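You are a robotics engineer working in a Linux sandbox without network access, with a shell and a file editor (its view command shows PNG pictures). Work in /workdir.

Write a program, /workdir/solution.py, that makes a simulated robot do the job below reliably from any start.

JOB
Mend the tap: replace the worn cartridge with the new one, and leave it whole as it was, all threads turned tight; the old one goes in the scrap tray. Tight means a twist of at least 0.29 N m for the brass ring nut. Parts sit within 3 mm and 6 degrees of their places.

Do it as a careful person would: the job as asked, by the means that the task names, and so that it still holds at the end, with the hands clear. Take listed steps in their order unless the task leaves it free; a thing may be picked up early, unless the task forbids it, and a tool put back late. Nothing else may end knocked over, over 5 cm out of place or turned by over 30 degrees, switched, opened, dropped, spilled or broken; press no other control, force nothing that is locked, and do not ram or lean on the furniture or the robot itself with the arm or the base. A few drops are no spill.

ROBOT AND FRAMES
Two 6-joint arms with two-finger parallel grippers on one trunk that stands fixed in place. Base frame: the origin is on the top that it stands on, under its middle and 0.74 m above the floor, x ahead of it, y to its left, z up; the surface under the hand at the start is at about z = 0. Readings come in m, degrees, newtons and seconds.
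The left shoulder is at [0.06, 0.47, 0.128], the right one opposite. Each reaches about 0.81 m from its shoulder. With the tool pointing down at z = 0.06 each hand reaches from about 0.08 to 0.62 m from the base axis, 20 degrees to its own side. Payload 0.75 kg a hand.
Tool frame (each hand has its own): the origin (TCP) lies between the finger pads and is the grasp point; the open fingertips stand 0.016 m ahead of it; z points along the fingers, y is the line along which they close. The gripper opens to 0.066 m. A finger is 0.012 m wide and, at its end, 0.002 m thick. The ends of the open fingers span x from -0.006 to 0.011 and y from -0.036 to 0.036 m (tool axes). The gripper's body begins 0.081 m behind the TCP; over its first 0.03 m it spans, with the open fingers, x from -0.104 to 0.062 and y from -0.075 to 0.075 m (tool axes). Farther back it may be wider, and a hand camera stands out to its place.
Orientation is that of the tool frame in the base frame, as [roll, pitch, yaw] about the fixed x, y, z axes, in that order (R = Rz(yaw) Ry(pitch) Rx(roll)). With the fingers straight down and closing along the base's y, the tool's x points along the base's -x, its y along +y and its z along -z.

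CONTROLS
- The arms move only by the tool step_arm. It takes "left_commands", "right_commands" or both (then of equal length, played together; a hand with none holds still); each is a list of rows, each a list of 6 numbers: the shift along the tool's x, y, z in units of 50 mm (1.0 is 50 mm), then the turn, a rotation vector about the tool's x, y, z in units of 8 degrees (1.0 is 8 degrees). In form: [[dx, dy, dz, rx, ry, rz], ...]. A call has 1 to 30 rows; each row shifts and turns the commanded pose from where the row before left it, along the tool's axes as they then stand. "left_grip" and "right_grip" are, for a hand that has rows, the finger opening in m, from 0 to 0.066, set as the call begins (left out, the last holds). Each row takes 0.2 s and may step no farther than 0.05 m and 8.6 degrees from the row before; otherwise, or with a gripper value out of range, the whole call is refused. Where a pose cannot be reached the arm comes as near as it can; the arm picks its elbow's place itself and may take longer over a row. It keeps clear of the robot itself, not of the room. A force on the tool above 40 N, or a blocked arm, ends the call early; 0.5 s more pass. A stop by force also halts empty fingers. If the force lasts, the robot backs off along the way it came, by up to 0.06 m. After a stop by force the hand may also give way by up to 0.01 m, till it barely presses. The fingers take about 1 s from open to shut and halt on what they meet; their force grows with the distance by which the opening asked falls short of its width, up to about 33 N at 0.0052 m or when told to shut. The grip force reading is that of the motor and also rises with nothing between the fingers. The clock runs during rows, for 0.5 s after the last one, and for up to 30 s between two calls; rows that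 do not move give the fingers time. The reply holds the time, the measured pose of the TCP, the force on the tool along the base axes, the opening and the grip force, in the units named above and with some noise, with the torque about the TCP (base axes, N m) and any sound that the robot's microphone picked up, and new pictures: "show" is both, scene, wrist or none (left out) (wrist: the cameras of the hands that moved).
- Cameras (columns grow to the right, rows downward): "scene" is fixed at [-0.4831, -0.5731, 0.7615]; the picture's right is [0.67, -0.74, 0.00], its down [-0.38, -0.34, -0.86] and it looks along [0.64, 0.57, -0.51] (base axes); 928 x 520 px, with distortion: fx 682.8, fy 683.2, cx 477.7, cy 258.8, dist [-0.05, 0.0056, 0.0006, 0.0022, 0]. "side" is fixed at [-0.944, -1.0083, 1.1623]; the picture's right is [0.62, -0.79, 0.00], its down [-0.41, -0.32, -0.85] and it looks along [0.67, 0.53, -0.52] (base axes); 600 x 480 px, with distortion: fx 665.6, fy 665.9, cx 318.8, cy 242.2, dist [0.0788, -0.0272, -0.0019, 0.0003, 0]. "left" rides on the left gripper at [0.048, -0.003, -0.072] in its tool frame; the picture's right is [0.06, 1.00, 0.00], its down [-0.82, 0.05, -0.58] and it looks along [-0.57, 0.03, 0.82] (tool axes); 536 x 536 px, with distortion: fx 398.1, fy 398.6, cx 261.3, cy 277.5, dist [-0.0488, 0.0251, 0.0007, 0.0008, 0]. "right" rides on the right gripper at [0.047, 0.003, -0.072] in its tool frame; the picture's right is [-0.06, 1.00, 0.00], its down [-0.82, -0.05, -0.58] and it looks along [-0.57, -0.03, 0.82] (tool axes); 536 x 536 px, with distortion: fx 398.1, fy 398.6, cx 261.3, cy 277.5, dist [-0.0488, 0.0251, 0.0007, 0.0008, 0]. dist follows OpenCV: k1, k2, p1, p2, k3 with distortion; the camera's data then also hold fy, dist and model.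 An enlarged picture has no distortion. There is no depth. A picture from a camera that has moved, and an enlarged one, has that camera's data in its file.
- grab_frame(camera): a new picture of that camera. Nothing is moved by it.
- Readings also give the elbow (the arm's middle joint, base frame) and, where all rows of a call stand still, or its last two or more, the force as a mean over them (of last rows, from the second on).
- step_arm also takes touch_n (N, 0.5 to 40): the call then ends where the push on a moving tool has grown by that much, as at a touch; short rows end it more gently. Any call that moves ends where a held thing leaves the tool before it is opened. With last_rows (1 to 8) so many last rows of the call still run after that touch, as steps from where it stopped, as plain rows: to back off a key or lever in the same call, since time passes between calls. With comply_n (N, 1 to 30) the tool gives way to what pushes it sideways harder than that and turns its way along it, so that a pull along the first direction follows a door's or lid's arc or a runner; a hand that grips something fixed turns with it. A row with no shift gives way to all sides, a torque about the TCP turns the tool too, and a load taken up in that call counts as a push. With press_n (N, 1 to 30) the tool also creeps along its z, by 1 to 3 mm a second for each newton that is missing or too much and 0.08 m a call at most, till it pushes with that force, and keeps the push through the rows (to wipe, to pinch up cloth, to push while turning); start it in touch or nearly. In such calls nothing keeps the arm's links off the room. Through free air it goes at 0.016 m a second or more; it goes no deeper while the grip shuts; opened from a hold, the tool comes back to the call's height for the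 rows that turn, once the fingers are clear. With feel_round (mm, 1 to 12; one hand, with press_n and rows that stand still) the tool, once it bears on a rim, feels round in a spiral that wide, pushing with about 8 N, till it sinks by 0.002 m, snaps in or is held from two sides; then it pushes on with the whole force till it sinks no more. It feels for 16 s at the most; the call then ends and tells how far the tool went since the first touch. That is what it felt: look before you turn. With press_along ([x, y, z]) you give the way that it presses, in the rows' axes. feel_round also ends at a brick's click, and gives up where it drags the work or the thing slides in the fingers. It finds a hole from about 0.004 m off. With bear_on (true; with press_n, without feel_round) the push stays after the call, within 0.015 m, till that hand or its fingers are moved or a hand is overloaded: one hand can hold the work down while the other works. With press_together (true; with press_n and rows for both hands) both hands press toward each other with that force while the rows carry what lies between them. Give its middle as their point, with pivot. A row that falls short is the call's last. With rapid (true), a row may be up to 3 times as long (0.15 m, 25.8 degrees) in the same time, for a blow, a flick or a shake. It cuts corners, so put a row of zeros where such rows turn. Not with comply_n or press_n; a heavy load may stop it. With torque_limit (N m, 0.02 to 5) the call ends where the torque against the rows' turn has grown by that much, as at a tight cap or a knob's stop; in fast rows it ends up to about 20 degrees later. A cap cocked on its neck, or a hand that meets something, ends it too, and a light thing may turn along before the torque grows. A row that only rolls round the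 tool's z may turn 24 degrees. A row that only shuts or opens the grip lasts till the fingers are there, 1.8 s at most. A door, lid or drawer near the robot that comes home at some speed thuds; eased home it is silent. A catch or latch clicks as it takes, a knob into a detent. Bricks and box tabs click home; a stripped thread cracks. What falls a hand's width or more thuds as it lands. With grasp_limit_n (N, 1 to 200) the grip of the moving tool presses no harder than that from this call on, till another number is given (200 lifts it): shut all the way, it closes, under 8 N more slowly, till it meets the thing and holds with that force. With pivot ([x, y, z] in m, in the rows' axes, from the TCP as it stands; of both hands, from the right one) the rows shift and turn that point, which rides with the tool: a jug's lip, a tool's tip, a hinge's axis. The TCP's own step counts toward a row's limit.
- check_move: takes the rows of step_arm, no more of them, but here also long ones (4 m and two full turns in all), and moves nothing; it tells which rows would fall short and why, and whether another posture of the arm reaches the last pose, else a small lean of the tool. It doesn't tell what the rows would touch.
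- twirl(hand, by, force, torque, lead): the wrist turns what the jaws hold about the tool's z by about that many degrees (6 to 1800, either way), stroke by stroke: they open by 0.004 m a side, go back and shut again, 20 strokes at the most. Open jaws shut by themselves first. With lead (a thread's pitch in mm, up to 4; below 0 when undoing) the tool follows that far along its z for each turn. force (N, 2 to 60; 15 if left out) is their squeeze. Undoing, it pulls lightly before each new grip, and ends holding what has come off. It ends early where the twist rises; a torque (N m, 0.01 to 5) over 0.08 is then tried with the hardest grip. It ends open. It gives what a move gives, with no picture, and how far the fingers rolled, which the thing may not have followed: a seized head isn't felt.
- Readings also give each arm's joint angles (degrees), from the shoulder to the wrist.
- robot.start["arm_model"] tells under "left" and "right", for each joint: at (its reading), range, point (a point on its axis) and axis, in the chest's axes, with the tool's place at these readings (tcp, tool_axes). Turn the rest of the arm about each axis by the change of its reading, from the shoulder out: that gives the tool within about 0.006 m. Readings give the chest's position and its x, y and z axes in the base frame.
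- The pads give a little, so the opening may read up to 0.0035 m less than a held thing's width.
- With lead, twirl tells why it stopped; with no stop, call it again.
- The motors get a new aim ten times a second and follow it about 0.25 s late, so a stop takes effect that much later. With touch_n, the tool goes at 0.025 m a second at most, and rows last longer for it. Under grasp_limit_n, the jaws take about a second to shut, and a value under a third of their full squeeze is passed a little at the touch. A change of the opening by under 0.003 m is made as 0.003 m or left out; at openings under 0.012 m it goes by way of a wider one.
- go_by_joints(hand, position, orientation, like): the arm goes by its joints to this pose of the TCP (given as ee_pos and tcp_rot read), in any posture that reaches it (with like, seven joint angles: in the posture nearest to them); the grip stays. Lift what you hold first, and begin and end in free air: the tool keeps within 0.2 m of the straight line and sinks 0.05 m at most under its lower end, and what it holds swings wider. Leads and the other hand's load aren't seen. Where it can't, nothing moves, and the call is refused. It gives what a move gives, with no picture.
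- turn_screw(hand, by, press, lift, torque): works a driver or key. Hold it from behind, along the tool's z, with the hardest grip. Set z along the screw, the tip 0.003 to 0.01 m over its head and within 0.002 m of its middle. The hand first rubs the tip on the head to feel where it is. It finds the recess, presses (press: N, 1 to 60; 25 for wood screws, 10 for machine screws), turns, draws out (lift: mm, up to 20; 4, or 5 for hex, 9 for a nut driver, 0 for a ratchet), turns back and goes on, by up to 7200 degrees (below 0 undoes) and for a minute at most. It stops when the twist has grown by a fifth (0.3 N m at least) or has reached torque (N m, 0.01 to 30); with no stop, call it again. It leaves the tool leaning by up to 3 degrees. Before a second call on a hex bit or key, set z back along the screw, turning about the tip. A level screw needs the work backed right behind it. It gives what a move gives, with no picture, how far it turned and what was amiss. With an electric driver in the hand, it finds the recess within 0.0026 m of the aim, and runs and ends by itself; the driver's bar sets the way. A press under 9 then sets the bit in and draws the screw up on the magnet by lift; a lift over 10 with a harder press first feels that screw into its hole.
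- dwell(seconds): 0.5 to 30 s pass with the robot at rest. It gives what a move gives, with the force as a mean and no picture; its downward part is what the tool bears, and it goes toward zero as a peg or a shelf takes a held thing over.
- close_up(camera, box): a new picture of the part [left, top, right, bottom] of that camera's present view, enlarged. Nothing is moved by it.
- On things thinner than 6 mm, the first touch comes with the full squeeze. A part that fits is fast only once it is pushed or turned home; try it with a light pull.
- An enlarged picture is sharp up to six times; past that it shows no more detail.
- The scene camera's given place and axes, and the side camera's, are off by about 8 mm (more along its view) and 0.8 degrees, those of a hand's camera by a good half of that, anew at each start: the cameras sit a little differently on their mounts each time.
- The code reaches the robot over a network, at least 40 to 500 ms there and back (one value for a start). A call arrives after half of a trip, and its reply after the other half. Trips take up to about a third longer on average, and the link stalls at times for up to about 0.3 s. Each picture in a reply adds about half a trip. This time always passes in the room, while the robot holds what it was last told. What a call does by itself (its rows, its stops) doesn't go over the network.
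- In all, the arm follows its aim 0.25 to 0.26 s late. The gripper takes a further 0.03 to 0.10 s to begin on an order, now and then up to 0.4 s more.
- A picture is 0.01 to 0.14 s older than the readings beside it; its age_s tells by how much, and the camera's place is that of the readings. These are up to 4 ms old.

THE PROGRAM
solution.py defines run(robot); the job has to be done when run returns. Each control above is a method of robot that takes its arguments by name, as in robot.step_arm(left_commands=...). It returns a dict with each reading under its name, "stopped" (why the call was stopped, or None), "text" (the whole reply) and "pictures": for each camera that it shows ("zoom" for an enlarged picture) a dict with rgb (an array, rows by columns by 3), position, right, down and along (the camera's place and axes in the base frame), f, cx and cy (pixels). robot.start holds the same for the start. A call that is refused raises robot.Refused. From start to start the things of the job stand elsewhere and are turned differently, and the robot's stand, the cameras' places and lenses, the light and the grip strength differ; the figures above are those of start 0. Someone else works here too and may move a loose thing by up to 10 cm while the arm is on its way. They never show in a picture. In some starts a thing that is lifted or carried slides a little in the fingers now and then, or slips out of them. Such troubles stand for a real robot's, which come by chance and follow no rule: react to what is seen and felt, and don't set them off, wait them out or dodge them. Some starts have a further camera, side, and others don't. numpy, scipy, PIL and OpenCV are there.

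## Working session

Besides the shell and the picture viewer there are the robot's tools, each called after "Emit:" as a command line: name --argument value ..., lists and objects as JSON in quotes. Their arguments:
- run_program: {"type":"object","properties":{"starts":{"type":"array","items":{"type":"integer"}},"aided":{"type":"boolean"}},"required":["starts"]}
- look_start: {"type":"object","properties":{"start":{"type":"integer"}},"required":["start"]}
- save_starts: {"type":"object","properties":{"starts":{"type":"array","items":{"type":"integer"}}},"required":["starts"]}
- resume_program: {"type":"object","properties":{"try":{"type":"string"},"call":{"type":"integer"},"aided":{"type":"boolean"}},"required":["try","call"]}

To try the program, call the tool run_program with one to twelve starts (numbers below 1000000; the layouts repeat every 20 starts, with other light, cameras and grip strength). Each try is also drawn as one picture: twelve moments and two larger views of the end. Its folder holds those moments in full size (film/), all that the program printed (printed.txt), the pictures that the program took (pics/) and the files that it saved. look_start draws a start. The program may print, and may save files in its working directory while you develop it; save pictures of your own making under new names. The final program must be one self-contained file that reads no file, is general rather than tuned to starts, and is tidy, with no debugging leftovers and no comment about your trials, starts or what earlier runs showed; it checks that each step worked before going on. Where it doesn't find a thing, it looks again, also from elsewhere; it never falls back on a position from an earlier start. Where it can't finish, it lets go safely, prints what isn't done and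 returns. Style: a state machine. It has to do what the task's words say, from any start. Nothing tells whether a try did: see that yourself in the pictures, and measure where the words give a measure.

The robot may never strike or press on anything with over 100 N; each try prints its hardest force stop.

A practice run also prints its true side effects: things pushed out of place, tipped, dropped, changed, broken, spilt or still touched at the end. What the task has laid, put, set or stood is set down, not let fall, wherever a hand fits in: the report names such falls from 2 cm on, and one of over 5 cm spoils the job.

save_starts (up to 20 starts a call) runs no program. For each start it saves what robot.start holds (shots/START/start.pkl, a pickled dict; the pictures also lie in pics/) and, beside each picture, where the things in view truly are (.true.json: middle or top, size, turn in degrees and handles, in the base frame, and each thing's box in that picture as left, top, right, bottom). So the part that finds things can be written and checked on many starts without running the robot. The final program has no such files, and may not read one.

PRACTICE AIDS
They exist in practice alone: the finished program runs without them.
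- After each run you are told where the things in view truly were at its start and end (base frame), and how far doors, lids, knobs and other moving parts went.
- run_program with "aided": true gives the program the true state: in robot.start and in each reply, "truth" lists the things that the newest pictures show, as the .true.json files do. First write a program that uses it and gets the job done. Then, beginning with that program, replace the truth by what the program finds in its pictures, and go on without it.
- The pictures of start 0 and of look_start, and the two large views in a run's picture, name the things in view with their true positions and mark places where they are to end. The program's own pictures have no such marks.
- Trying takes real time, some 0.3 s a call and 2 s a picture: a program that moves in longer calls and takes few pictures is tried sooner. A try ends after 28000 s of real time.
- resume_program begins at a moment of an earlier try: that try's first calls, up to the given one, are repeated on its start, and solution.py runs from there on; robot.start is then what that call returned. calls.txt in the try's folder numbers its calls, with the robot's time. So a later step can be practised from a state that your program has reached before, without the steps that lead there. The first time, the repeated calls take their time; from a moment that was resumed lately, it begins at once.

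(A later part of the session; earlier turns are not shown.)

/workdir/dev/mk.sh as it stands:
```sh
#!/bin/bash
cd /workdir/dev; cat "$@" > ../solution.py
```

```bash
cd /workdir; wc -l src/*.py; cat src/mk.sh; cat src/j_job.py
```

```text
   157 src/a_geo.py
   322 src/b_cam.py
   287 src/c_arm.py
   317 src/d_shapes.py
    73 src/e_survey.py
   214 src/f_room.py
   196 src/g_plan.py
   202 src/h_scout.py
   539 src/j_job.py
   104 src/z_dev.py
  2411 total
#!/bin/bash
cd /workdir/src; cat [a-y]_*.py > ../solution.py; [ "$1" = final ] || cat z_dev.py >> ../solution.py; python3 -m py_compile ../solution.py; wc -l ../solution.py
# ---------------------------------------------------------------- the job

NUT_PITCH = 0.00133
NUT_TWIST = 0.48        # N m beyond the wrist's own friction; the job asks for 0.29
LEAST_NUT_TWIST = 0.36


class Mender(Scout):
    """The state machine: each state does one step, checks it and names the next state."""

    TRIES, VISITS = 4, 14   # how often a state may fail, and come up at all, for one part
    REMEDIES = {"press_home": "take_off", "screw_on": "unscrew", "tighten": "screw_on"}

    def __init__(self, robot):
        super().__init__(robot)
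        waists = ((0.022, 0.034), (0.047, 0.0226))
        self.old = Part("worn cartridge", 0.082, 0.025, 0.056, 0.0226, waists)
        self.new = Part("new cartridge", 0.082, 0.025, 0.056, 0.0226, waists, prod=0.027, ledge=0.037)
        self.nut = Part("ring nut", 0.103, 0.004, 0.019, 0.048, [(0.011, 0.048)], ends=0.018)
        self.lever = Part("lever", 0.140, 0.002, 0.023, 0.0473, prod=0.028)
        self.button = Part("button", 0.160, 0.002, 0.0255, 0.0203, [(0.012, 0.0203)], ends=0.0, prod=0.012)
        ring = Part("white ring", 0.123, 0.0, 0.0178, 0.0408, [(0.0065, 0.0408)], ends=0.015)
        dome = Part("dome", 0.100, 0.002, 0.032, 0.053, [(0.019, 0.053)], ends=0.02, prod=0.032)
        self.build = [self.new, self.nut, ring, dome, self.lever, self.button]
        self.stack = [self.old] + self.build[1:]    # what is on the tap, from the bottom up
        self.worker = None      # the arm that works at the tap
        self.part = None        # the part in hand, or next in line
        self.failed = None      # the state that last failed

    def run(self):
        state, visits, failures = "look_round", Counter(), Counter()
        while state != "done":
            key = (state, self.part)
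            visits[key] += 1
            if visits[key] > self.VISITS or failures[key] >= self.TRIES:
                state = "give_up"
            try:
                state = getattr(self, state)()
            except Trouble as trouble:
                print(f"{state}: {trouble}")
                failures[key] += 1
                self.failed, state = state, "recover" if self.part else "look_round"

    # ------------------------------------------------------------ where things are

    def seat(self, part):
        return self.tap @ upright(UP * part.seat, part.yaw)

    def put(self, part, pose):
        part.pose, part.grip = pose, None
        self.room.set_part(part)

    def place_tap(self):
        self.room.set_tap(self.tap)
        for part in self.stack:
            self.put(part, self.seat(part))

    def on_tap(self):
        return ["tap"] + [part.name for part in self.stack]

    def stack_top(self):
        return max([COLLAR_TOP] + [part.seat + part.shape.height for part in self.stack if part is not self.part])

    def over_tap(self, pose):
        return apart(pose, self.tap) < 0.045 and pose[2, 3] > 0.07

    def scrapped(self):
        """Whether the worn cartridge lies in the tray."""
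        if self.tray is None or self.old in self.stack or self.old.grip:
            return False
        corners = apply(inverse(self.tray) @ self.old.pose, self.old.shape.hull)
        return (abs(corners[:, :2]) < TRAY[:2]).all() and corners[:, 2].min() < TRAY[2] - 0.01

    def next_part(self):
        """The part whose turn it is, or None when all is done."""
        if self.old in self.stack:
            return self.stack[-1]
        if not self.scrapped():
            return self.old
        return next((part for part in self.build if part not in self.stack), None)

    def planner(self):
        arms = sorted(self.arms, key=lambda arm: arm is not self.worker)
        return Planner(self.room, self.part, arms, self.tap, self.tray if self.part is self.old else None)

    # ------------------------------------------------------------ states: taking stock

    def look_round(self):
        self.sweep_table()
        return "find_tap"

    def find_tap(self):
        """Go over each red spot that may be the tap's button, until the whole tap shows below it."""
        spots = [(tap_under(view, point, YAWS, 0)[0], point) for view in self.views()
                 for point in view.buttons() if self.in_reach(point)]
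        for point in [point for _, point in sorted(spots, key=lambda spot: -spot[0])][:5] + self.tiles():
            arm = self.use(self.nearest(point))
            view = self.look_at(np.r_[point[:2], 0.1], SAFE_HEIGHT - 0.1, 0.05)
            for button in view.buttons() if view else []:
                score, tap = tap_under(view, button, span(175 * DEG, 9 * DEG), 8 * DEG)
                fit = Fit(view, tap_outline, tap, spread_of(0.01, 3 * DEG), reaches=(6, 4, 2.5, 2))
                if score > 0.5 and fit.share > 0.6 and arm.found_mount is not None:
                    self.survey = Survey(self.arms, upright(button, yaw_of(fit.pose)))
                    self.survey.add(arm, view, fit)
                    return "calibrate"
        raise Trouble("the tap is not found")

    def calibrate(self):
        """Look at the tap from several sides with each hand, until each sees it where it expects it."""
        self.worker = min(self.arms,
                          key=lambda arm: norm(arm.chain.shoulder - self.tap[:3, 3]) - 0.05 * (arm is self.arm))
        rounds = ((0, 0.21, 0.05), (-55, 0.16, 0.04), (0, 0.15, 0.08), (55, 0.16, 0.04), (0, 0.19, 0.17),
                  (0, 0.12, 0.26), (0, 0.14, 0.03))
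        closer = ((110, 0.14, 0.02), (55, 0.125, 0), (-55, 0.125, 0), (-110, 0.14, 0.02), (0, 0.12, 0))
        for arm in sorted(self.arms, key=lambda arm: arm is not self.worker):
            self.use(arm)
            seen = [self.sight_tap(*each) for each in (rounds + closer if arm is self.worker else rounds)]
            if arm is self.worker and (sum(miss < 0.05 for miss in seen) < 5 or min(seen[-3:]) > 0.0015):
                raise Trouble("the hand does not see the tap where it should")
        return "take_stock"

    def sight_tap(self, roll, distance, back):
        """Add one sight of the tap; returns how far its top was from where it was expected."""
        self.place_tap()
        view = self.look_at(self.tap[:3, 3] + UP * 0.1, distance, back, rolls=(roll,))
        if view is None or self.arm.found_mount is None:
            return np.inf
        top, doubt = apply(self.tap, UP * BUTTON_TOP), self.survey.doubt(self.arm)
        starts = [self.tap] + [tap_under(view, button, yaw_of(self.tap) + span(24 * DEG, 6 * DEG), 8 * DEG)[1]
                               for button in view.buttons() if norm(button - top) < 0.07]
        fit = max((Fit(view, tap_outline, self.tap, 4 * doubt, start, reaches=(8, 5, 3, 2)) for start in starts),
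                  key=lambda fit: fit.share)
        if fit.share < 0.6:
            return np.inf
        self.survey.add(self.arm, view, fit)
        return norm((apply(fit.pose, UP * BUTTON_TOP) - top)[:2])

    def take_stock(self):
        """Chart the leaflet and the bare table, find the tray and the new cartridge, and note how the lever stands."""
        self.place_tap()
        leaflet, score = find_leaflet(self.views(fixed=False))
        if score > 0.2:
            self.room.set_leaflet(leaflet)
        self.room.chart(self.views(), self.tap)
        for point in self.glimpses(self.trays)[:1]:
            self.tray = upright(point)
        for point in self.glimpses(lambda view: view.blobs(view.coloured(BLUE), 0.028, 0.04))[:1]:
            self.put(self.new, upright(point))
        self.seek_tray()
        self.put(self.new, self.seek(self.new))
        self.lever.yaw = self.lever_yaw(span(60 * DEG, 0.5 * DEG))
        self.place_tap()
        return "plan"

    def lever_yaw(self, yaws):
        """How the lever on the tap is turned, seen from above it."""
        arm, seat = self.use(self.worker), self.tap @ frame(UP * self.lever.seat)
        rolls = [wrap(yaw_of(seat) + side - arm.chain.bearing(seat[:3, 3])) / DEG for side in (np.pi, 2.4, -2.4)]
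        view = self.look_at(seat[:3, 3] + UP * 0.02, 0.1, 0.0, rolls)
        if view is None:
            raise Trouble("the hand cannot look at the lever")
        _, pose = search(view, self.lever.shape.seen_in(seat, seat), seat @ nudges(yaw=yaws), nudges(), 0.001)
        return wrap(yaw_of(pose) - yaw_of(seat))

    def plan(self):
        last, self.part, self.failed = self.part, self.next_part(), None
        if self.part is None:
            return "finish"
        if self.part is not last:
            self.part.stops.clear()
        if self.part in self.stack:
            return "unscrew" if self.part is self.nut else "take_off"
        return "pick_up"

    # ------------------------------------------------------------ holding parts

    def come_round(self, tool):
        """Bring the open fingers round the part."""
        arm = self.arm
        arm.settle(backed(tool, 0.02), 0.001)
        arm.move(tool, stride=0.005)
        arm.settle(tool)
        arm.relax()

    def clasp(self, tool, grip):
        """Shut the fingers on the part that the tool pose was meant for, and check by its width that they have it."""
        arm, part = self.arm, self.part
        arm.grip(0.0)
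        if abs(arm.width - grip.width) > 0.003:
            raise Trouble(f"the fingers do not have the {part.name}")
        offset = apply(inverse(tool), arm.pose[:3, 3]) * [1, 0, 1]
        part.grip = part.taken = Grip(grip.pose @ frame(offset), grip.width)
        arm.load = part.load(part.grip)
        self.room.solids.pop(part.name, None)

    def held_pose(self):
        return self.arm.pose @ inverse(self.part.grip.pose)

    def lift(self):
        """Raise the held part clear of what it lay on; off the tap it is drawn briskly, lest its catch takes again."""
        arm, part = self.arm, self.part
        tool, rise = arm.pose, 0.03
        if self.over_tap(self.held_pose()):
            foot = part.shape.lowest(self.held_pose())
            if foot < part.seat + part.bite + 0.004:
                if arm.push(raised(tool, part.seat + part.bite + 0.006 - foot), 25, stride=0.009) > 0.002:
                    raise Trouble(f"the {part.name} does not come off")
                arm.ease(tool)
            rise = self.stack_top() + 0.014 - foot
        if part in self.stack:
            self.stack.remove(part)
        arm.move(arm.chain.drawn_in(raised(tool, max(rise, 0.0))), stride=0.007)

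    def gauge(self):
        """See how the part now sits in the fingers; says whether it has slid."""
        arm, part = self.arm, self.part
        if arm.width < 0.002:
            raise Trouble(f"the {part.name} has left the fingers")
        share, pose, slid = find_held(arm.look(), part.shape, arm.pose, arm.pose @ inverse(part.taken.pose))
        if share < SEEN:
            return False
        part.grip = Grip(inverse(pose) @ arm.pose, part.grip.width)
        part.taken = part.grip if slid else part.taken
        arm.load = part.load(part.grip)
        return slid

    def let_go(self, pose):
        """Open the fingers round the part, which stays at that pose, and back clear of it."""
        arm, part, grip = self.arm, self.part, self.part.grip
        arm.grip(grip.opening)
        arm.load = NO_POINTS
        self.put(part, pose)
        arm.move(backed(arm.pose, part.hover(grip)), stride=0.008)

    # ------------------------------------------------------------ states: taking the tap apart

    def stance(self, tools, opening, load=NO_POINTS):
        """The best of these tool poses at the tap."""
        tool = self.room.best(self.use(self.worker), tools, opening, load, skip=self.on_tap())
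        if tool is None:
            raise Trouble(f"the hand cannot get at the {self.part.name} on the tap")
        return tool

    def take_off(self):
        part, grip = self.part, self.part.straight
        tool = self.stance(part.tools(part.pose, grip), grip.opening)
        height = max(self.stack_top() + TIP + 0.014, tool[2, 3] + part.hover(grip))
        self.room.travel(self.arm, at_height(tool, height), grip.opening)
        self.come_round(tool)
        self.clasp(tool, grip)
        self.lift()
        if part is self.button:
            self.leave_lever(tool)
        self.gauge()
        return "lay_down"

    def leave_lever(self, tool):
        """See that the lever has not come along with the button, taken at that tool pose; if it has, put both back."""
        arm, seat = self.arm, self.seat(self.lever)
        arm.move(raised(tool, 0.05), stride=0.01)
        view = arm.look()
        seated, along = (find_part(view, self.lever.shape, raised(seat, rise), 0.003)[0].share
                         for rise in (0.0, arm.pose[2, 3] - tool[2, 3]))
        if along > max(seated, SEEN):
            arm.settle(raised(tool, 0.022))
            arm.heard = ""
            arm.push(raised(tool, -0.005), 18, "snap")
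            arm.ease(tool)
            self.stack.append(self.button)
            raise Trouble("the lever comes off with the button")

    def stroke(self):
        """The widest range of headings in which the hand can turn the nut."""
        headings = self.worker.chain.bearing(self.tap[:3, 3]) + span(110 * DEG, 10 * DEG)
        tools = [hand_down(apply(self.seat(self.nut), UP * self.nut.grasp), heading) for heading in headings]
        best, clear = [], []
        for heading, gap in zip(headings, self.room.clearances(self.worker, tools, OPEN, skip=self.on_tap())):
            clear = clear + [heading] if gap > 0.008 else []
            best = max(best, clear, key=len)
        if len(best) < 7:
            raise Trouble("there is no room to turn the ring nut")
        return best[0], best[-1]

    def nut_tool(self, heading):
        return hand_down(self.nut.pose[:3, 3] + UP * self.nut.grasp, heading)

    def take_nut(self, heading):
        """Take hold of the nut on the tap; returns the tool's pose."""
        arm, tool = self.use(self.worker), self.nut_tool(heading)
        if norm(arm.pose[:3, 3] - tool[:3, 3]) < 0.008:
            arm.grip(OPEN)
            arm.move(tool)
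            arm.settle(tool, 0.0008)
            arm.relax()
        else:
            self.room.travel(arm, at_height(tool, self.stack_top() + TIP + 0.014), OPEN)
            self.come_round(tool)
        self.clasp(tool, self.nut.straight)
        return tool

    def turn_nut(self, angle, pace, limit):
        """Turn the held nut; returns how far it went and whether the twist grew by `limit`, which ends that."""
        arm, nut = self.arm, self.nut
        before = arm.q[5]
        stopped = arm.spin(angle, pace, torque_limit=limit)
        turned = arm.chain.sense * (arm.q[5] - before)
        height = nut.pose[2, 3] + NUT_PITCH * turned / (2 * np.pi)
        nut.pose = at_height(self.tap, np.clip(height, nut.seat, nut.seat + nut.bite))
        return abs(turned), stopped

    def unscrew(self):
        """Undo the nut stroke by stroke, trying it with a light pull after each."""
        low, high = self.stroke()
        for _ in range(int(2200 * DEG / (high - low))):
            self.take_nut(low)
            if self.turn_nut(15 * DEG, 3 * DEG, 1.5)[1] or self.turn_nut(high - low - 15 * DEG, 8 * DEG, 1.5)[1]:
                raise Trouble("the ring nut does not turn")
            tool = self.nut_tool(high)
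            if self.arm.push(raised(tool, 0.008), 8) < 0.002:
                self.arm.ease(tool)
                self.lift()
                self.gauge()
                return "lay_down"
            self.arm.relax()
        raise Trouble("the ring nut does not come off")

    # ------------------------------------------------------------ states: parts on the table

    def find(self):
        self.put(self.part, self.seek(self.part))
        return "pick_up" if self.over_tap(self.part.pose) else "plan"

    def fit_to_go_on(self):
        """Whether the held part is due on the tap, and is held from straight above by the worker."""
        part = self.part
        return part is self.next_part() and part is not self.old and self.arm is self.worker \
            and part.grip.pose[2, 2] < -np.cos(9 * DEG) and abs(self.arm.width - part.straight.width) < 0.003 \
            and norm(step_of(inverse(part.straight.pose) @ part.grip.pose)[:3]) < 0.008 \
            and (part is not self.lever or part.grip.pose[1, 1] < -0.9)

    def pick_up(self):
        part = self.part
        arm, grip, tool = self.planner().way(due=part is self.next_part())
        hover = part.hover(grip)
        self.room.travel(self.use(arm), backed(tool, hover + 0.02), grip.opening)
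        for doubt in (0.02, 0.004):
            fit, pose = find_part(arm.look(), part.shape, tool @ inverse(grip.pose), doubt)
            if fit.share < SEEN:
                return "find"
            self.put(part, pose)
            tool = pose @ grip.pose
            arm.settle(backed(tool, hover), 0.0015)
        self.come_round(tool)
        self.clasp(tool, grip)
        self.lift()
        self.gauge()
        return "put_on" if self.fit_to_go_on() else "lay_down"

    def place_for(self):
        """The tool pose that sets the held part down: in the tray if it belongs there and the hand gets there."""
        arm, part = self.arm, self.part
        if part is self.old and self.planner().into_tray(arm, part.grip) is not None:
            self.seek_tray()
            tool = self.planner().into_tray(arm, part.grip)
            if tool is not None:
                return raised(tool, -0.006)
        tool = self.planner().setting(arm, part.grip)
        if tool is None:
            raise Trouble(f"there is no place for the {part.name}")
        return tool

    def lay_down(self):
        arm, part = self.arm, self.part
        tool = self.place_for()
        pose = tool @ inverse(part.grip.pose)
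        self.room.travel(arm, raised(tool, 0.045 if part is self.old else 0.025))
        if self.gauge():
            return "lay_down"
        tool = pose @ part.grip.pose
        arm.settle(raised(tool, 0.014), 0.002)
        if not 0.001 < arm.push(raised(tool, -0.02), 4, stride=0.0025) < 0.031:
            raise Trouble(f"the {part.name} does not meet the table where it should")
        arm.relax()
        part.stops.append(pose)
        enough = SURE if self.failed or lean_of(tool) > 9 * DEG else SEEN
        self.let_go(frame(np.minimum(self.held_pose()[:3, 3], [1, 1, pose[2, 3] + 0.002]), pose[:3, :3]))
        if tilt_of(pose) > DEG or find_part(arm.look(), part.shape, part.pose, 0.004)[0].share < enough:
            return "find"
        if part is self.old and self.scrapped():
            self.seek_tray()
        return "plan"

    # ------------------------------------------------------------ states: building the tap up

    def put_on(self):
        """Lower the held part onto the tap until it rests on its seat, its thread or its catch."""
        arm, part = self.arm, self.part
        tool = self.stance(part.tools(self.seat(part), part.grip), part.grip.opening, arm.load)
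        seat = tool @ inverse(part.grip.pose)
        self.room.travel(arm, at_height(seat, self.stack_top() + 0.014) @ part.grip.pose)
        for x, y in ((0, 0), (1, 0), (-1, 0), (0, 1), (0, -1)):
            self.gauge()
            if not self.fit_to_go_on():
                return "lay_down"
            tool = seat @ frame([0.0015 * x, 0.0015 * y, 0]) @ part.grip.pose
            arm.settle(raised(tool, self.stack_top() + 0.007 - part.seat), 0.0005, part.grasp)
            arm.heard = ""
            arm.push(raised(tool, -0.005), 7)
            if self.held_pose()[2, 3] < part.seat + part.bite + 0.0028:
                break
            arm.ease(tool)
            arm.move(raised(tool, self.stack_top() + 0.012 - part.seat), stride=0.005)
        else:
            raise Trouble(f"the {part.name} does not go on")
        if part.prod:
            arm.push(raised(tool, -0.005), 18, "snap", 0.002)
        arm.ease(tool)
        self.stack.append(part)
        if part is self.nut:
            part.pose = raised(self.seat(part), part.bite)
            return "screw_on"
        self.let_go(self.seat(part))
        return "press_home" if part.prod and "snap" not in arm.heard else "inspect"

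    def press_home(self):
        """Press on the part's top with the fingertips until it snaps in or sits at its height."""
        part = self.part
        prod = hand_down(UP * (part.seat + part.ledge + TIP), 0) @ frame([-0.0034, 0, 0])
        tool = self.stance(round_about(self.tap[:3, 3], prod), part.prod)
        arm, clear = self.arm, raised(tool, part.bite + part.shape.height - part.ledge + 0.012)
        self.room.travel(arm, clear, part.prod)
        arm.settle(raised(tool, part.bite + 0.008))
        arm.push(raised(tool, -0.005), 27, "snap", 0.002)
        proud = arm.pose[2, 3] - tool[2, 3]
        arm.ease(tool)
        arm.move(clear, stride=0.008)
        if "snap" not in arm.heard and proud > 0.0012:
            raise Trouble(f"the {part.name} does not go home")
        return "inspect"

    def inspect(self):
        """See that the part is on its seat and turned as it was."""
        part, seat = self.part, self.seat(self.part)
        fit, pose = find_part(self.arm.look(), part.shape, seat, 0.006)
        askew = part is self.lever and abs(yaw_of(inverse(seat) @ pose)) > 4 * DEG
        if fit.share < SEEN or apart(pose, seat) > 0.005 or askew:
            self.stack.remove(part)
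            raise Trouble(f"the {part.name} does not show on its seat")
        return "plan"

    def screw_on(self):
        """Run the nut down its thread until the twist rises; if it does so early, the nut is cocked."""
        low, high = self.stroke()
        for _ in range(int(1700 * DEG / (high - low)) + 2):
            tool = self.take_nut(high)
            self.arm.move(raised(tool, -0.002), force=2.0)
            angle, stopped = self.turn_nut(low - high, 4 * DEG, 0.15)
            if stopped and self.nut.pose[2, 3] < self.nut.seat + 0.4 * self.nut.bite:
                return "tighten"
            if stopped and angle < 20 * DEG:
                break
        raise Trouble("the ring nut does not run down its thread")

    def tighten(self):
        arm, nut = self.arm, self.nut
        low, high = self.stroke()
        nut.pose = self.seat(nut)
        tool = self.take_nut(min(high, (low + high) / 2 + 40 * DEG))
        arm.grip(OPEN)
        arm.spin(-6 * DEG, 2 * DEG, hold=2)
        friction, twist = abs(arm.twist), 0.0
        self.clasp(tool, nut.straight)
        for _ in range(40):
            arm.spin(-1.5 * DEG, 2 * DEG, hold=2)
            twist = max(twist, abs(arm.twist) - friction)
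            if twist > NUT_TWIST:
                break
        arm.relax()
        self.let_go(self.seat(nut))
        if twist < LEAST_NUT_TWIST:
            raise Trouble("the ring nut does not get tight")
        return "plan"

    # ------------------------------------------------------------ states: after a failed step, and the end

    def still_holds(self):
        """Whether the fingers carry the part; what else they have shut on at the tap belongs to the tap."""
        arm, part = self.arm, self.part
        if part.grip is None or part in self.stack:
            return False
        arm.grip(0.0)
        return abs(arm.width - part.grip.width) < 0.003 or arm.width > 0.002 and not self.over_tap(arm.pose)

    def recover(self):
        """Get the hand clear, with the part if it still has it, and go on from where the part now is."""
        arm, part = self.arm, self.part
        if self.still_holds():
            if self.failed == "lay_down" and arm.pose[2, 3] < 0.1:
                self.room.rule_out(self.held_pose()[:3, 3])
            self.lift()
            return "lay_down"
        if part.grip:
            self.put(part, part.pose if part in self.stack else self.held_pose())
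        arm.load = NO_POINTS
        if arm.pose[2, 3] < 0.25:
            arm.grip(min(OPEN, arm.width + 0.022))
            arm.move(arm.chain.drawn_in(backed(arm.pose, 0.07)), stride=0.008)
        return self.REMEDIES.get(self.failed, "plan") if part in self.stack else "find"

    def finish(self):
        for arm in self.arms:
            self.park(arm)
        print("The tap is mended and the worn cartridge is in the scrap tray.")
        return "done"

    def give_up(self):
        """Set down what is held, take the hands away and say what is left to do."""
        with suppress(Trouble):
            state = self.recover() if self.part else None
            for _ in range(self.TRIES):
                state = self.lay_down() if state == "lay_down" else None
        if self.part and self.part.grip:
            with suppress(Trouble):
                self.arm.push(at_height(self.arm.pose, 0.0), 4, stride=0.005)
            with suppress(Trouble):
                self.let_go(self.held_pose())
        for arm in self.arms:
            with suppress(Trouble):
                self.park(arm)
        undone = ["the worn cartridge is still in the tap"] * (self.old in self.stack)
        undone += ["the worn cartridge is not in the scrap tray"] * (not self.scrapped())
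        undone += [f"the {part.name} is not on the tap" for part in self.build if part not in self.stack]
        undone += [f"the {part.name} may not be home" for part in self.stack if part is self.part]
        print("Not done: " + "; ".join(undone) + ".")
        return "done"


def run(robot):
    Mender(robot).run()
```

```bash
cd /workdir; cat src/e_survey.py src/h_scout.py src/g_plan.py
```

```text
# ---------------------------------------------------------------- calibration on the tap

def carry_over(pose):
    """The matrix that turns a nudge of frame A into the nudge of a frame that sits at `pose` in A."""
    back = inverse(pose)
    axes, cross = back[:3, :3], np.cross(np.eye(3), back[:3, 3])
    return np.block([[axes, cross @ axes], [np.zeros((3, 3)), axes]])


class Survey:
    """Joint errors, camera mounts and the tap's place, solved together from all sights of the tap."""

    SLACK = spread_of(0.0003, 0.08 * DEG)
    MOUNT_SPREAD = np.r_[[0.0003] * 3, [0.25 * DEG] * 3]
    SIZE = len(ARM_SPREAD) + 6

    def __init__(self, arms, tap):
        self.arms, self.sights = list(arms), []
        self.prior = np.r_[np.zeros(self.SIZE * len(self.arms)), tap[:2, 3], yaw_of(tap)]
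        self.scale = np.r_[np.tile(np.r_[ARM_SPREAD, self.MOUNT_SPREAD], len(self.arms)), 0.03, 0.03, 10 * DEG]
        self.values = self.prior.copy()
        self.spread = np.diag(self.scale ** 2)

    @property
    def tap(self):
        return self.tap_for(self.values)

    @staticmethod
    def tap_for(values):
        return upright([values[-3], values[-2], 0], values[-1])

    def share(self, arm, values):
        first = self.SIZE * self.arms.index(arm)
        return values[first:first + self.SIZE]

    def mount_for(self, arm, values):
        return raised(nudge(self.share(arm, values)[-6:]), TIP) @ raised(arm.found_mount, -TIP)

    def seen_from(self, arm, q, weight, values):
        tool = arm.chain.pose(q + Arm.bend(self.share(arm, values), weight))
        return inverse(tool @ self.mount_for(arm, values)) @ self.tap_for(values)

    def slack(self, arm, seen):
        over = carry_over(arm.mount @ seen)
        return over @ self.SLACK @ over.T

    def doubt(self, arm):
        """The covariance of where the arm's camera should see the tap now."""
        weight = arm.chain.weight(arm.q)
        seen = self.seen_from(arm, arm.q, weight, self.values)
        rates = jacobian(lambda v: step_of(inverse(seen) @ self.seen_from(arm, arm.q, weight, v)),
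                         self.values, self.scale * 1e-3)
        return rates @ self.spread @ rates.T + self.slack(arm, seen)

    def add(self, arm, view, fit):
        seen = inverse(view.pose) @ fit.pose
        doubt = np.linalg.inv(fit.knowledge + np.linalg.inv(spread_of(0.1, 1.0))) + self.slack(arm, seen)
        self.sights.append((arm, arm.q, arm.chain.weight(arm.q), inverse(seen),
                            np.linalg.cholesky(np.linalg.inv(doubt)).T))

        def misses(values):
            return np.concatenate([(values - self.prior) / self.scale] + [
                whiten @ step_of(back @ self.seen_from(who, q, weight, values))
                for who, q, weight, back, whiten in self.sights])

        solution = least_squares(misses, self.values, x_scale=self.scale, loss="soft_l1", f_scale=2.0, max_nfev=8)
        self.values = solution.x
        self.spread = np.linalg.inv(solution.jac.T @ solution.jac)
        for each in self.arms:
            if each.found_mount is not None:
                each.errors, each.mount = self.share(each, self.values)[:-6], self.mount_for(each, self.values)


# ---------------------------------------------------------------- looking for things

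ANY_ROLL = (0, -45, 45, -90, 90)
# The shares of a part's outline that confirm it where it is expected, make a place worth a try, and settle a search.
SEEN, LIKELY, SURE = 0.35, 0.42, 0.58


class Scout:
    """Both arms in their room, and the searches that they make with their cameras."""

    def __init__(self, robot):
        self.robot = robot
        self.arms = [Arm(robot, hand) for hand in ("left", "right")]
        self.room = Room(self.arms)
        self.arm = None         # the one at work
        self.sights = []        # the pictures of the last look round, with arm and joint angles
        self.survey = self.tray = None

    @property
    def tap(self):
        return self.survey.tap

    @staticmethod
    def lookout(arm, swing):
        """A pose high over the arm's own side, swung toward the table's middle."""
        bearing = -np.sign(arm.chain.shoulder[1]) * swing * DEG
        return at_height(hand_down(arm.chain.shoulder + 0.24 * toward(bearing), bearing), SAFE_HEIGHT + 0.01)

    def park(self, arm):
        home = self.lookout(arm, 0)
        if norm(arm.pose[:3, 3] - home[:3, 3]) > 0.04:
            self.room.travel(arm, home)

    def use(self, arm):
        """Make this the arm at work, with the other one out of its way."""
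        for other in self.arms:
            if other is not arm:
                self.park(other)
        self.arm = arm
        return arm

    def nearest(self, point):
        return min(self.arms, key=lambda arm: norm(arm.chain.shoulder - point))

    def in_reach(self, point):
        return 0.11 < norm((self.nearest(point).chain.shoulder - point)[:2]) < 0.7 and point[0] < self.room.wall

    def outlooks(self, arm, point, distance, back, rolls=ANY_ROLL):
        """The tool poses from which the arm can look at the point, the best first."""
        tools = vantages(arm, point, distance, back, rolls)
        return list(self.room.ranked(arm, tools, OPEN, arm.load, need=0.02, back=0))

    def watcher(self, point, distance):
        """Set an arm to look at a point: the one at work, unless the other can do so much better."""
        def fitness(arm):
            return len(self.outlooks(arm, point, distance, 0.04)) * (1 + (arm is self.arm)) + (arm is self.arm)

        if not len(self.arm.load):
            self.use(max(self.arms, key=fitness))

    def look_at(self, point, distance, back, rolls=ANY_ROLL):
        """A picture of the point by the arm at work, or None if it has no way to see it."""
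        arm = self.arm
        tools = self.outlooks(arm, point, distance, back, rolls)
        tools.sort(key=lambda tool: not self.room.sees((tool @ arm.mount)[:3, 3], point))
        tool = next((tool for tool in tools[:4] if self.room.route(arm, tool, OPEN)), None)
        if tool is None:
            return None
        self.room.travel(arm, tool, OPEN)
        view = arm.look()
        view.hide(apply(arm.pose, arm.load))
        return view

    def look_around(self, point):
        """Pictures of the point from up to three sides."""
        self.watcher(point, 0.15)
        sides = ((80, 55, 105, 135), (0, 25, -25), (-80, -55, -105, -135))
        views = [view for view in (self.look_at(point, 0.15, 0.05, rolls) for rolls in sides) if view]
        if len(views) < 2:
            views.append(self.look_at(point, 0.25, 0.05))
        return [view for view in views if view]

    def sweep_table(self):
        for arm in self.arms:
            self.park(arm)
        self.sights = [(View(self.robot.grab_frame(camera=name)["pictures"][name]), None, None)
                       for name in ("scene", "side") if name in self.robot.start["pictures"]]
        for arm in self.arms:
            for swing in (0, 30, 60, 90):
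                self.room.travel(arm, self.lookout(arm, swing), OPEN)
                self.sights.append((arm.look(), arm, arm.q))
            self.park(arm)

    def views(self, fixed=True):
        """The pictures of the last look round, placed by the calibration as it now stands."""
        for view, arm, q in self.sights:
            if arm:
                view.pose = arm.pose_at(q) @ arm.mount
        return [view for view, arm, _ in self.sights if arm or fixed]

    def glimpses(self, spots, fixed=True):
        """Places within reach at which `spots(view)` finds something in the last look round, the likeliest first."""
        points = [point * [1, 1, 0] for view in self.views(fixed)[::-1] for point in spots(view) if self.in_reach(point)]
        places = []
        for point in sorted(points, key=lambda point: -sum(norm(point - other) < 0.05 for other in points)):
            if all(norm(point - place) > 0.08 for place in places):
                places.append(point)
        return places

    def tiles(self):
        """Places that cover the table round the arms."""
        points = grid((0.25, 0.08, 0.42, -0.08, 0.58), (0, 0.18, -0.18, 0.36, -0.36, 0.54, -0.54), (0.0,))
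        return [point for point in points if self.in_reach(point) and self.room.distances(point + UP * 0.2) > 0]

    @staticmethod
    def trays(view):
        return view.blobs(view.coloured(YELLOW), 0.015, 0.11)

    def seek_tray(self):
        """Look for the tray where it last was, then where its colour shows in a new look round, then all over."""
        def leads():
            if self.tray is not None:
                yield from ((self.tray[:3, 3], rolls) for rolls in ((0, -45, 45), (90, 60), (-90, -60)))
            self.sweep_table()
            yield from ((point, ANY_ROLL) for point in self.glimpses(self.trays)[:4] + self.tiles())

        for point, rolls in leads():
            self.watcher(point, 0.25)
            view = self.look_at(point, 0.25, 0.02, rolls)
            if view:
                score, tray = find_tray(view, upright(point), 0.12)
                if score > 0.55:
                    self.tray = tray
                    self.room.set_tray(tray)
                    return
        raise Trouble("the scrap tray is not found")

    def strays_near(self, point, shape):
        """The places round a point where something unknown of the shape's size lies, the nearest first."""
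        self.watcher(point, 0.24)
        view = self.look_at(point, 0.24, 0.04)
        spots = [spot * [1, 1, 0] for spot in (self.room.strays(view, shape) if view else [point])]
        return sorted((spot for spot in spots if norm(spot - point) < 0.17 and self.in_reach(spot)),
                      key=lambda spot: norm(spot - point))[:3]

    def leads(self, part):
        """Where a part may be, as (point, poses there, doubt, depth, tilt), the likeliest first.

        These are: round its last place, wherever a new look round shows something, on the tap, in the tray, on the
        tap's plate, propped aslant at the places tried, and at last all over the table.
        """
        shape, tried = part.shape, []
        doubt = 0.018 + norm(shape.middle[:2])

        def lying(spot):
            return spot + UP * 0.015, shape.strewn(shape.rests(), spot), doubt, 0.014, 0

        def on_table(points):
            for point in points:
                for spot in self.strays_near(point, shape):
                    if all(norm(spot - other) > 0.02 for other in tried):
                        tried.append(spot)
                        yield lying(spot)

        if part.pose is not None:
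            last = apply(part.pose, shape.middle) * [1, 1, 0]
            if shape.lowest(part.pose) < 0.01:
                yield lying(last)
            yield from on_table([last])
        self.sweep_table()
        yield from on_table(self.glimpses(lambda view: self.room.strays(view, shape), fixed=False)[:5])
        top = self.tap[:3, 3] + UP * (part.seat + shape.height / 2 + 0.012)
        perches = [frame(top - apply(pose, UP * shape.height / 2)) @ pose for pose in shape.strewn(shape.perches(), 0)]
        yield top, perches, 0.02, 0.02, 4 * DEG
        shelves = [(self.tray[:3, 3] + UP * TRAY_FLOOR, 0.05), (self.tap[:3, 3] + UP * (part.seat + 0.007), 0.025)]
        shelves += [(corner, 0.035) for corner in apply(self.tap, grid((-0.04, 0.04), (-0.04, 0.04), PLATE[2:]))]
        for point, reach in shelves:
            yield point + UP * 0.01, shape.strewn(shape.rests(), point), reach, 0.02, 0
        for spot in tried[:3]:
            yield spot + UP * 0.02, shape.strewn(shape.rests(), spot + UP * 0.008), doubt, 0.02, 12 * DEG
        yield from on_table(self.tiles())

    def seek(self, part):
        """Find a part, wherever and however it lies; returns its pose. A doubtful place is offered only once."""
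        def middle(pose):
            return apply(pose, part.shape.middle)

        self.room.solids.pop(part.name, None)
        doubtful = []
        for point, *guesses in self.leads(part):
            views = self.look_around(point)
            share, pose = make_out(views, part.shape, *guesses) if views else (0.0, None)
            if share > SURE:
                return pose
            if share > LIKELY and all(norm(middle(pose) - middle(other)) > 0.02 for other in part.guesses):
                doubtful.append((share, pose))
        if not doubtful:
            raise Trouble(f"the {part.name} is not found")
        part.guesses.append(max(doubtful, key=lambda each: each[0])[1])
        return part.guesses[-1]


# ---------------------------------------------------------------- parts, and how to move them

class Grip(NamedTuple):
    """The tool's pose in a part's frame, and what the gripper then reads."""

    pose: np.ndarray
    width: float

    @property
    def opening(self):
        return min(OPEN, self.width + 0.022)


def grips_at(base, leans, width):
    """Grips that close along the y of a frame and come down its z at these leans, with the camera on either side."""
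    return [Grip(base @ hand_down(0, heading, lean * DEG) @ frame(-PAD), width)
            for lean in sorted(leans, key=abs) for heading in (0, np.pi)]


def grips_round(shape, waist, width):
    """Grips across a round part at all leans; the waist moves so that the fingertips stay off the part's ends."""
    grips = []
    for lean in sorted(range(-174, 181, 6), key=abs):
        dip = 0.007 * abs(np.cos(lean * DEG)) + 0.0072 * abs(np.sin(lean * DEG))
        height = max(waist, dip) if abs(lean) < 60 else min(waist, shape.height - dip) if abs(lean) > 120 else waist
        grips += grips_at(upright(UP * height, np.pi / 2), (lean,), width)
    return grips


def grips_along(shape, radius):
    """Grips on the two ends of a round part that lies on its side, that far from its axis."""
    return grips_at(frame([0, radius, shape.height / 2], turn([-np.pi / 2, 0, 0])), (0,), shape.height - 0.0005)


def lever_grips(width):
    """Across the hub from above, along the hub from below, and by the handle's flats from either side."""
    grips = grips_at(frame(UP * 0.011), range(-24, 25, 12), width)
    grips += grips_at(upright(UP * 0.008, np.pi / 2), range(126, 235, 6), width)
    for side in (1, -1):
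        grips += grips_at(Lever.HANDLE @ frame([0.017, 0, 0], turn([side * np.pi / 2, 0, 0])), (0,), 0.005)
    return grips


class Part:
    """A loose part of the tap; heights are those of its foot, or from its foot."""

    def __init__(self, name, seat, bite, grasp, width, waists=(), ends=None, prod=None, ledge=None):
        self.name, self.shape = name, SHAPES[name]
        self.seat = seat        # where it belongs on the tap
        self.bite = bite        # how far above its seat it begins to resist
        self.grasp = grasp      # where the TCP takes it from straight above
        self.straight = Grip(hand_down(UP * grasp, np.pi), width)
        self.grips = [self.straight] + (lever_grips(width) if isinstance(self.shape, Lever) else [])
        for waist in waists:    # height and width of each place round which it can be taken at any lean
            self.grips += grips_round(self.shape, *waist)
        if ends is not None:    # how far from its axis it can be taken by its ends
            self.grips += grips_along(self.shape, ends)
        self.prod = prod        # the opening with which the fingertips press on its top
        self.ledge = ledge or self.shape.height     # the height of the top on which they press
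        self.yaw = 0.0          # how it is turned on the tap
        self.pose = None        # where it lies, or last lay
        self.stops = []         # where it has been set down on its present way
        self.guesses = []       # the doubtful poses at which it has been tried for
        self.grip = None        # how it is held, as last seen
        self.taken = None       # how it is held, as it was taken or last slid

    def load(self, grip):
        return apply(inverse(grip.pose), self.shape.hull)

    def hover(self, grip):
        """How far behind that grip the fingertips are clear of it."""
        return max(TIP + 0.014 - self.load(grip)[:, 2].min(), 0.025)

    def tools(self, pose, grip):
        return self.shape.aliases(pose) @ grip.pose


def stage(pose):
    """How many regrasps a part is from standing: 0 upright, 1 on its side, 2 upside down."""
    return int(tilt_of(pose) > 45 * DEG) + int(tilt_of(pose) > 120 * DEG)


# What a place must offer: nothing, that the arm which finishes the part's way gets at it, or a whole step onward.
ANYWHERE, HANDED, ONWARD = range(3)


class Planner:
    """Chooses how a part is taken and set down, so that each move brings it nearer to the tap or the tray."""

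    def __init__(self, room, part, arms, tap, tray=None):
        self.room, self.part, self.arms, self.tap, self.tray = room, part, arms, tap, tray
        self.releases, self.verdicts = part.shape.releases(), {}
        self.stages = [next((stage(pose) for pose in self.releases if clears_table(pose @ grip.pose, grip.opening)), 2)
                       for grip in part.grips]
        self.last_legs = [(arms[0], part.straight)]
        if tray is not None:
            legs = ((arm, grip) for grip in part.grips[:27] for arm in arms if self.into_tray(arm, grip) is not None)
            self.last_legs = list(islice(legs, 3))
        self.finisher = self.last_legs[0][0] if self.last_legs else arms[0]

    def take_at(self, arm, pose, grip, need, back=0.05):
        """The best tool pose with which the arm has that grip on the part at that pose, or None."""
        ground = self.part.shape.lowest(pose)
        tools = self.part.tools(pose, grip)
        tools = tools[clears_table(raised(tools, -ground if ground < 0.015 else 0.0), grip.opening)]
        return self.room.best(arm, tools, grip.opening, skip=(self.part.name,), need=need, back=back)

    def settings(self, arm, grip, release, point, need):
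        """The tool poses with which the arm sets the part down at the point, the best first."""
        return self.room.ranked(arm, round_about(point, release @ grip.pose), grip.opening, self.part.load(grip),
                                (self.part.name,), need)

    def into_tray(self, arm, grip):
        """The tool pose that stands the part in the tray, or None."""
        release = raised(self.releases[0], TRAY_FLOOR + 0.006)
        return next(self.settings(arm, grip, release, self.tray[:3, 3], 0.005), None)

    def leads_on(self, pose, demand):
        """Whether the part, let go at that pose, is at a place that meets the demand."""
        if stage(pose) == 0:
            point = apply(pose, self.part.shape.middle) * [1, 1, 0]
            pose = upright(point, 0 if self.part.shape.spins(frame()) else yaw_of(pose)) @ self.releases[0]
        if demand == HANDED:
            legs = [(self.finisher, grip) for grip in self.part.grips]
        elif stage(pose):
            legs = [(arm, grip) for grip, reached in zip(self.part.grips, self.stages) if reached < stage(pose)
                    for arm in self.arms]
        else:
            legs = self.last_legs
        key = (demand, *pose.round(3).ravel())
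        if demand != ANYWHERE and key not in self.verdicts:
            self.verdicts[key] = any(self.take_at(arm, pose, grip, 0.018, 0.07) is not None for arm, grip in legs)
        return self.verdicts.get(key, True)

    def place(self, arm, grip, release, demand, need=0.025):
        """The tool pose that sets the part on the table in that pose, at a place that meets the demand, or None.

        The tips of fingers that point down may reach the table a little before the part does.
        """
        def cost(point):
            reach = max(norm((point - each.chain.shoulder)[:2]) for each in (arm, self.finisher)[:1 + bool(demand)])
            return norm(point - self.tap[:3, 3]) + 0.8 * max(reach, 0.26) + 3 * max(reach - 0.48, 0.04 - point[0], 0)

        shape, tool = self.part.shape, release @ grip.pose
        if clears_table(raised(tool, 0.01 if lean_of(tool) < 25 * DEG else 0.0), grip.opening):
            for point in islice(self.room.places(shape.radius + norm(shape.middle[:2]), cost, (self.part.name,)), 90):
                if any(stage(pose) == stage(release) and norm((apply(pose, shape.middle) - point)[:2]) < 0.03
                       for pose in self.part.stops):
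                    continue
                for tool in islice(self.settings(arm, grip, release, point, need), 1 if shape.spins(release) else 8):
                    if self.leads_on(tool @ inverse(grip.pose), demand):
                        return tool
        return None

    def aims(self, stages):
        """The poses in which to let go of the part, each with a demand on the place, the most useful first."""
        return [(release, demand) for reached in stages for demand in (ONWARD, HANDED, ANYWHERE)
                for release in self.releases if stage(release) == reached]

    def gains(self, arm, release, demand):
        """Whether the part is better off after the arm has set it down like this."""
        return stage(release) < stage(self.part.pose) or demand == ONWARD \
            or demand == HANDED and arm is not self.finisher

    def setting(self, arm, grip):
        """The most useful tool pose that sets the held part down, or None; the last resort is to leave it as held."""
        aims = sorted(self.aims(range(3)), key=lambda aim: not self.gains(arm, *aim))
        aims.append((self.part.shape.resting((hand_down(0, 0) @ inverse(grip.pose))[:3, :3]), ANYWHERE))
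        tools = (self.place(arm, grip, *aim, need) for aim in aims for need in (0.025, 0.012))
        return next((tool for tool in tools if tool is not None), None)

    def way(self, due):
        """Arm, grip and tool pose that take the part from where it lies; if it is `due`, to its goal if may be."""
        pose = self.part.pose
        for need in (0.008, 0.001):
            for arm, grip in self.last_legs if due and tilt_of(pose) < 5 * DEG else ():
                tool = self.take_at(arm, pose, grip, need)
                if tool is not None:
                    return arm, grip, tool
            ways = [(arm, grip, self.take_at(arm, pose, grip, need)) for grip in self.part.grips for arm in self.arms]
            ways = [way for way in ways if way[2] is not None]
            for release, demand in self.aims(range(stage(pose) + 1)):
                def strain(way):
                    arm, grip, tool = way
                    return max(lean_of(tool), lean_of(release @ grip.pose)) + 0.2 * (arm is not self.finisher) \
                        + 0.3 * max(-tool[2, 0], 0)

                tries = Counter()
                for arm, grip, tool in sorted(ways, key=strain):
                    if self.gains(arm, release, demand) and clears_table(release @ grip.pose, grip.opening):
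                        tries[arm] += 1
                        if tries[arm] < 3 and self.place(arm, grip, release, demand) is not None:
                            return arm, grip, tool
        raise Trouble(f"the hands cannot get at the {self.part.name}")
```

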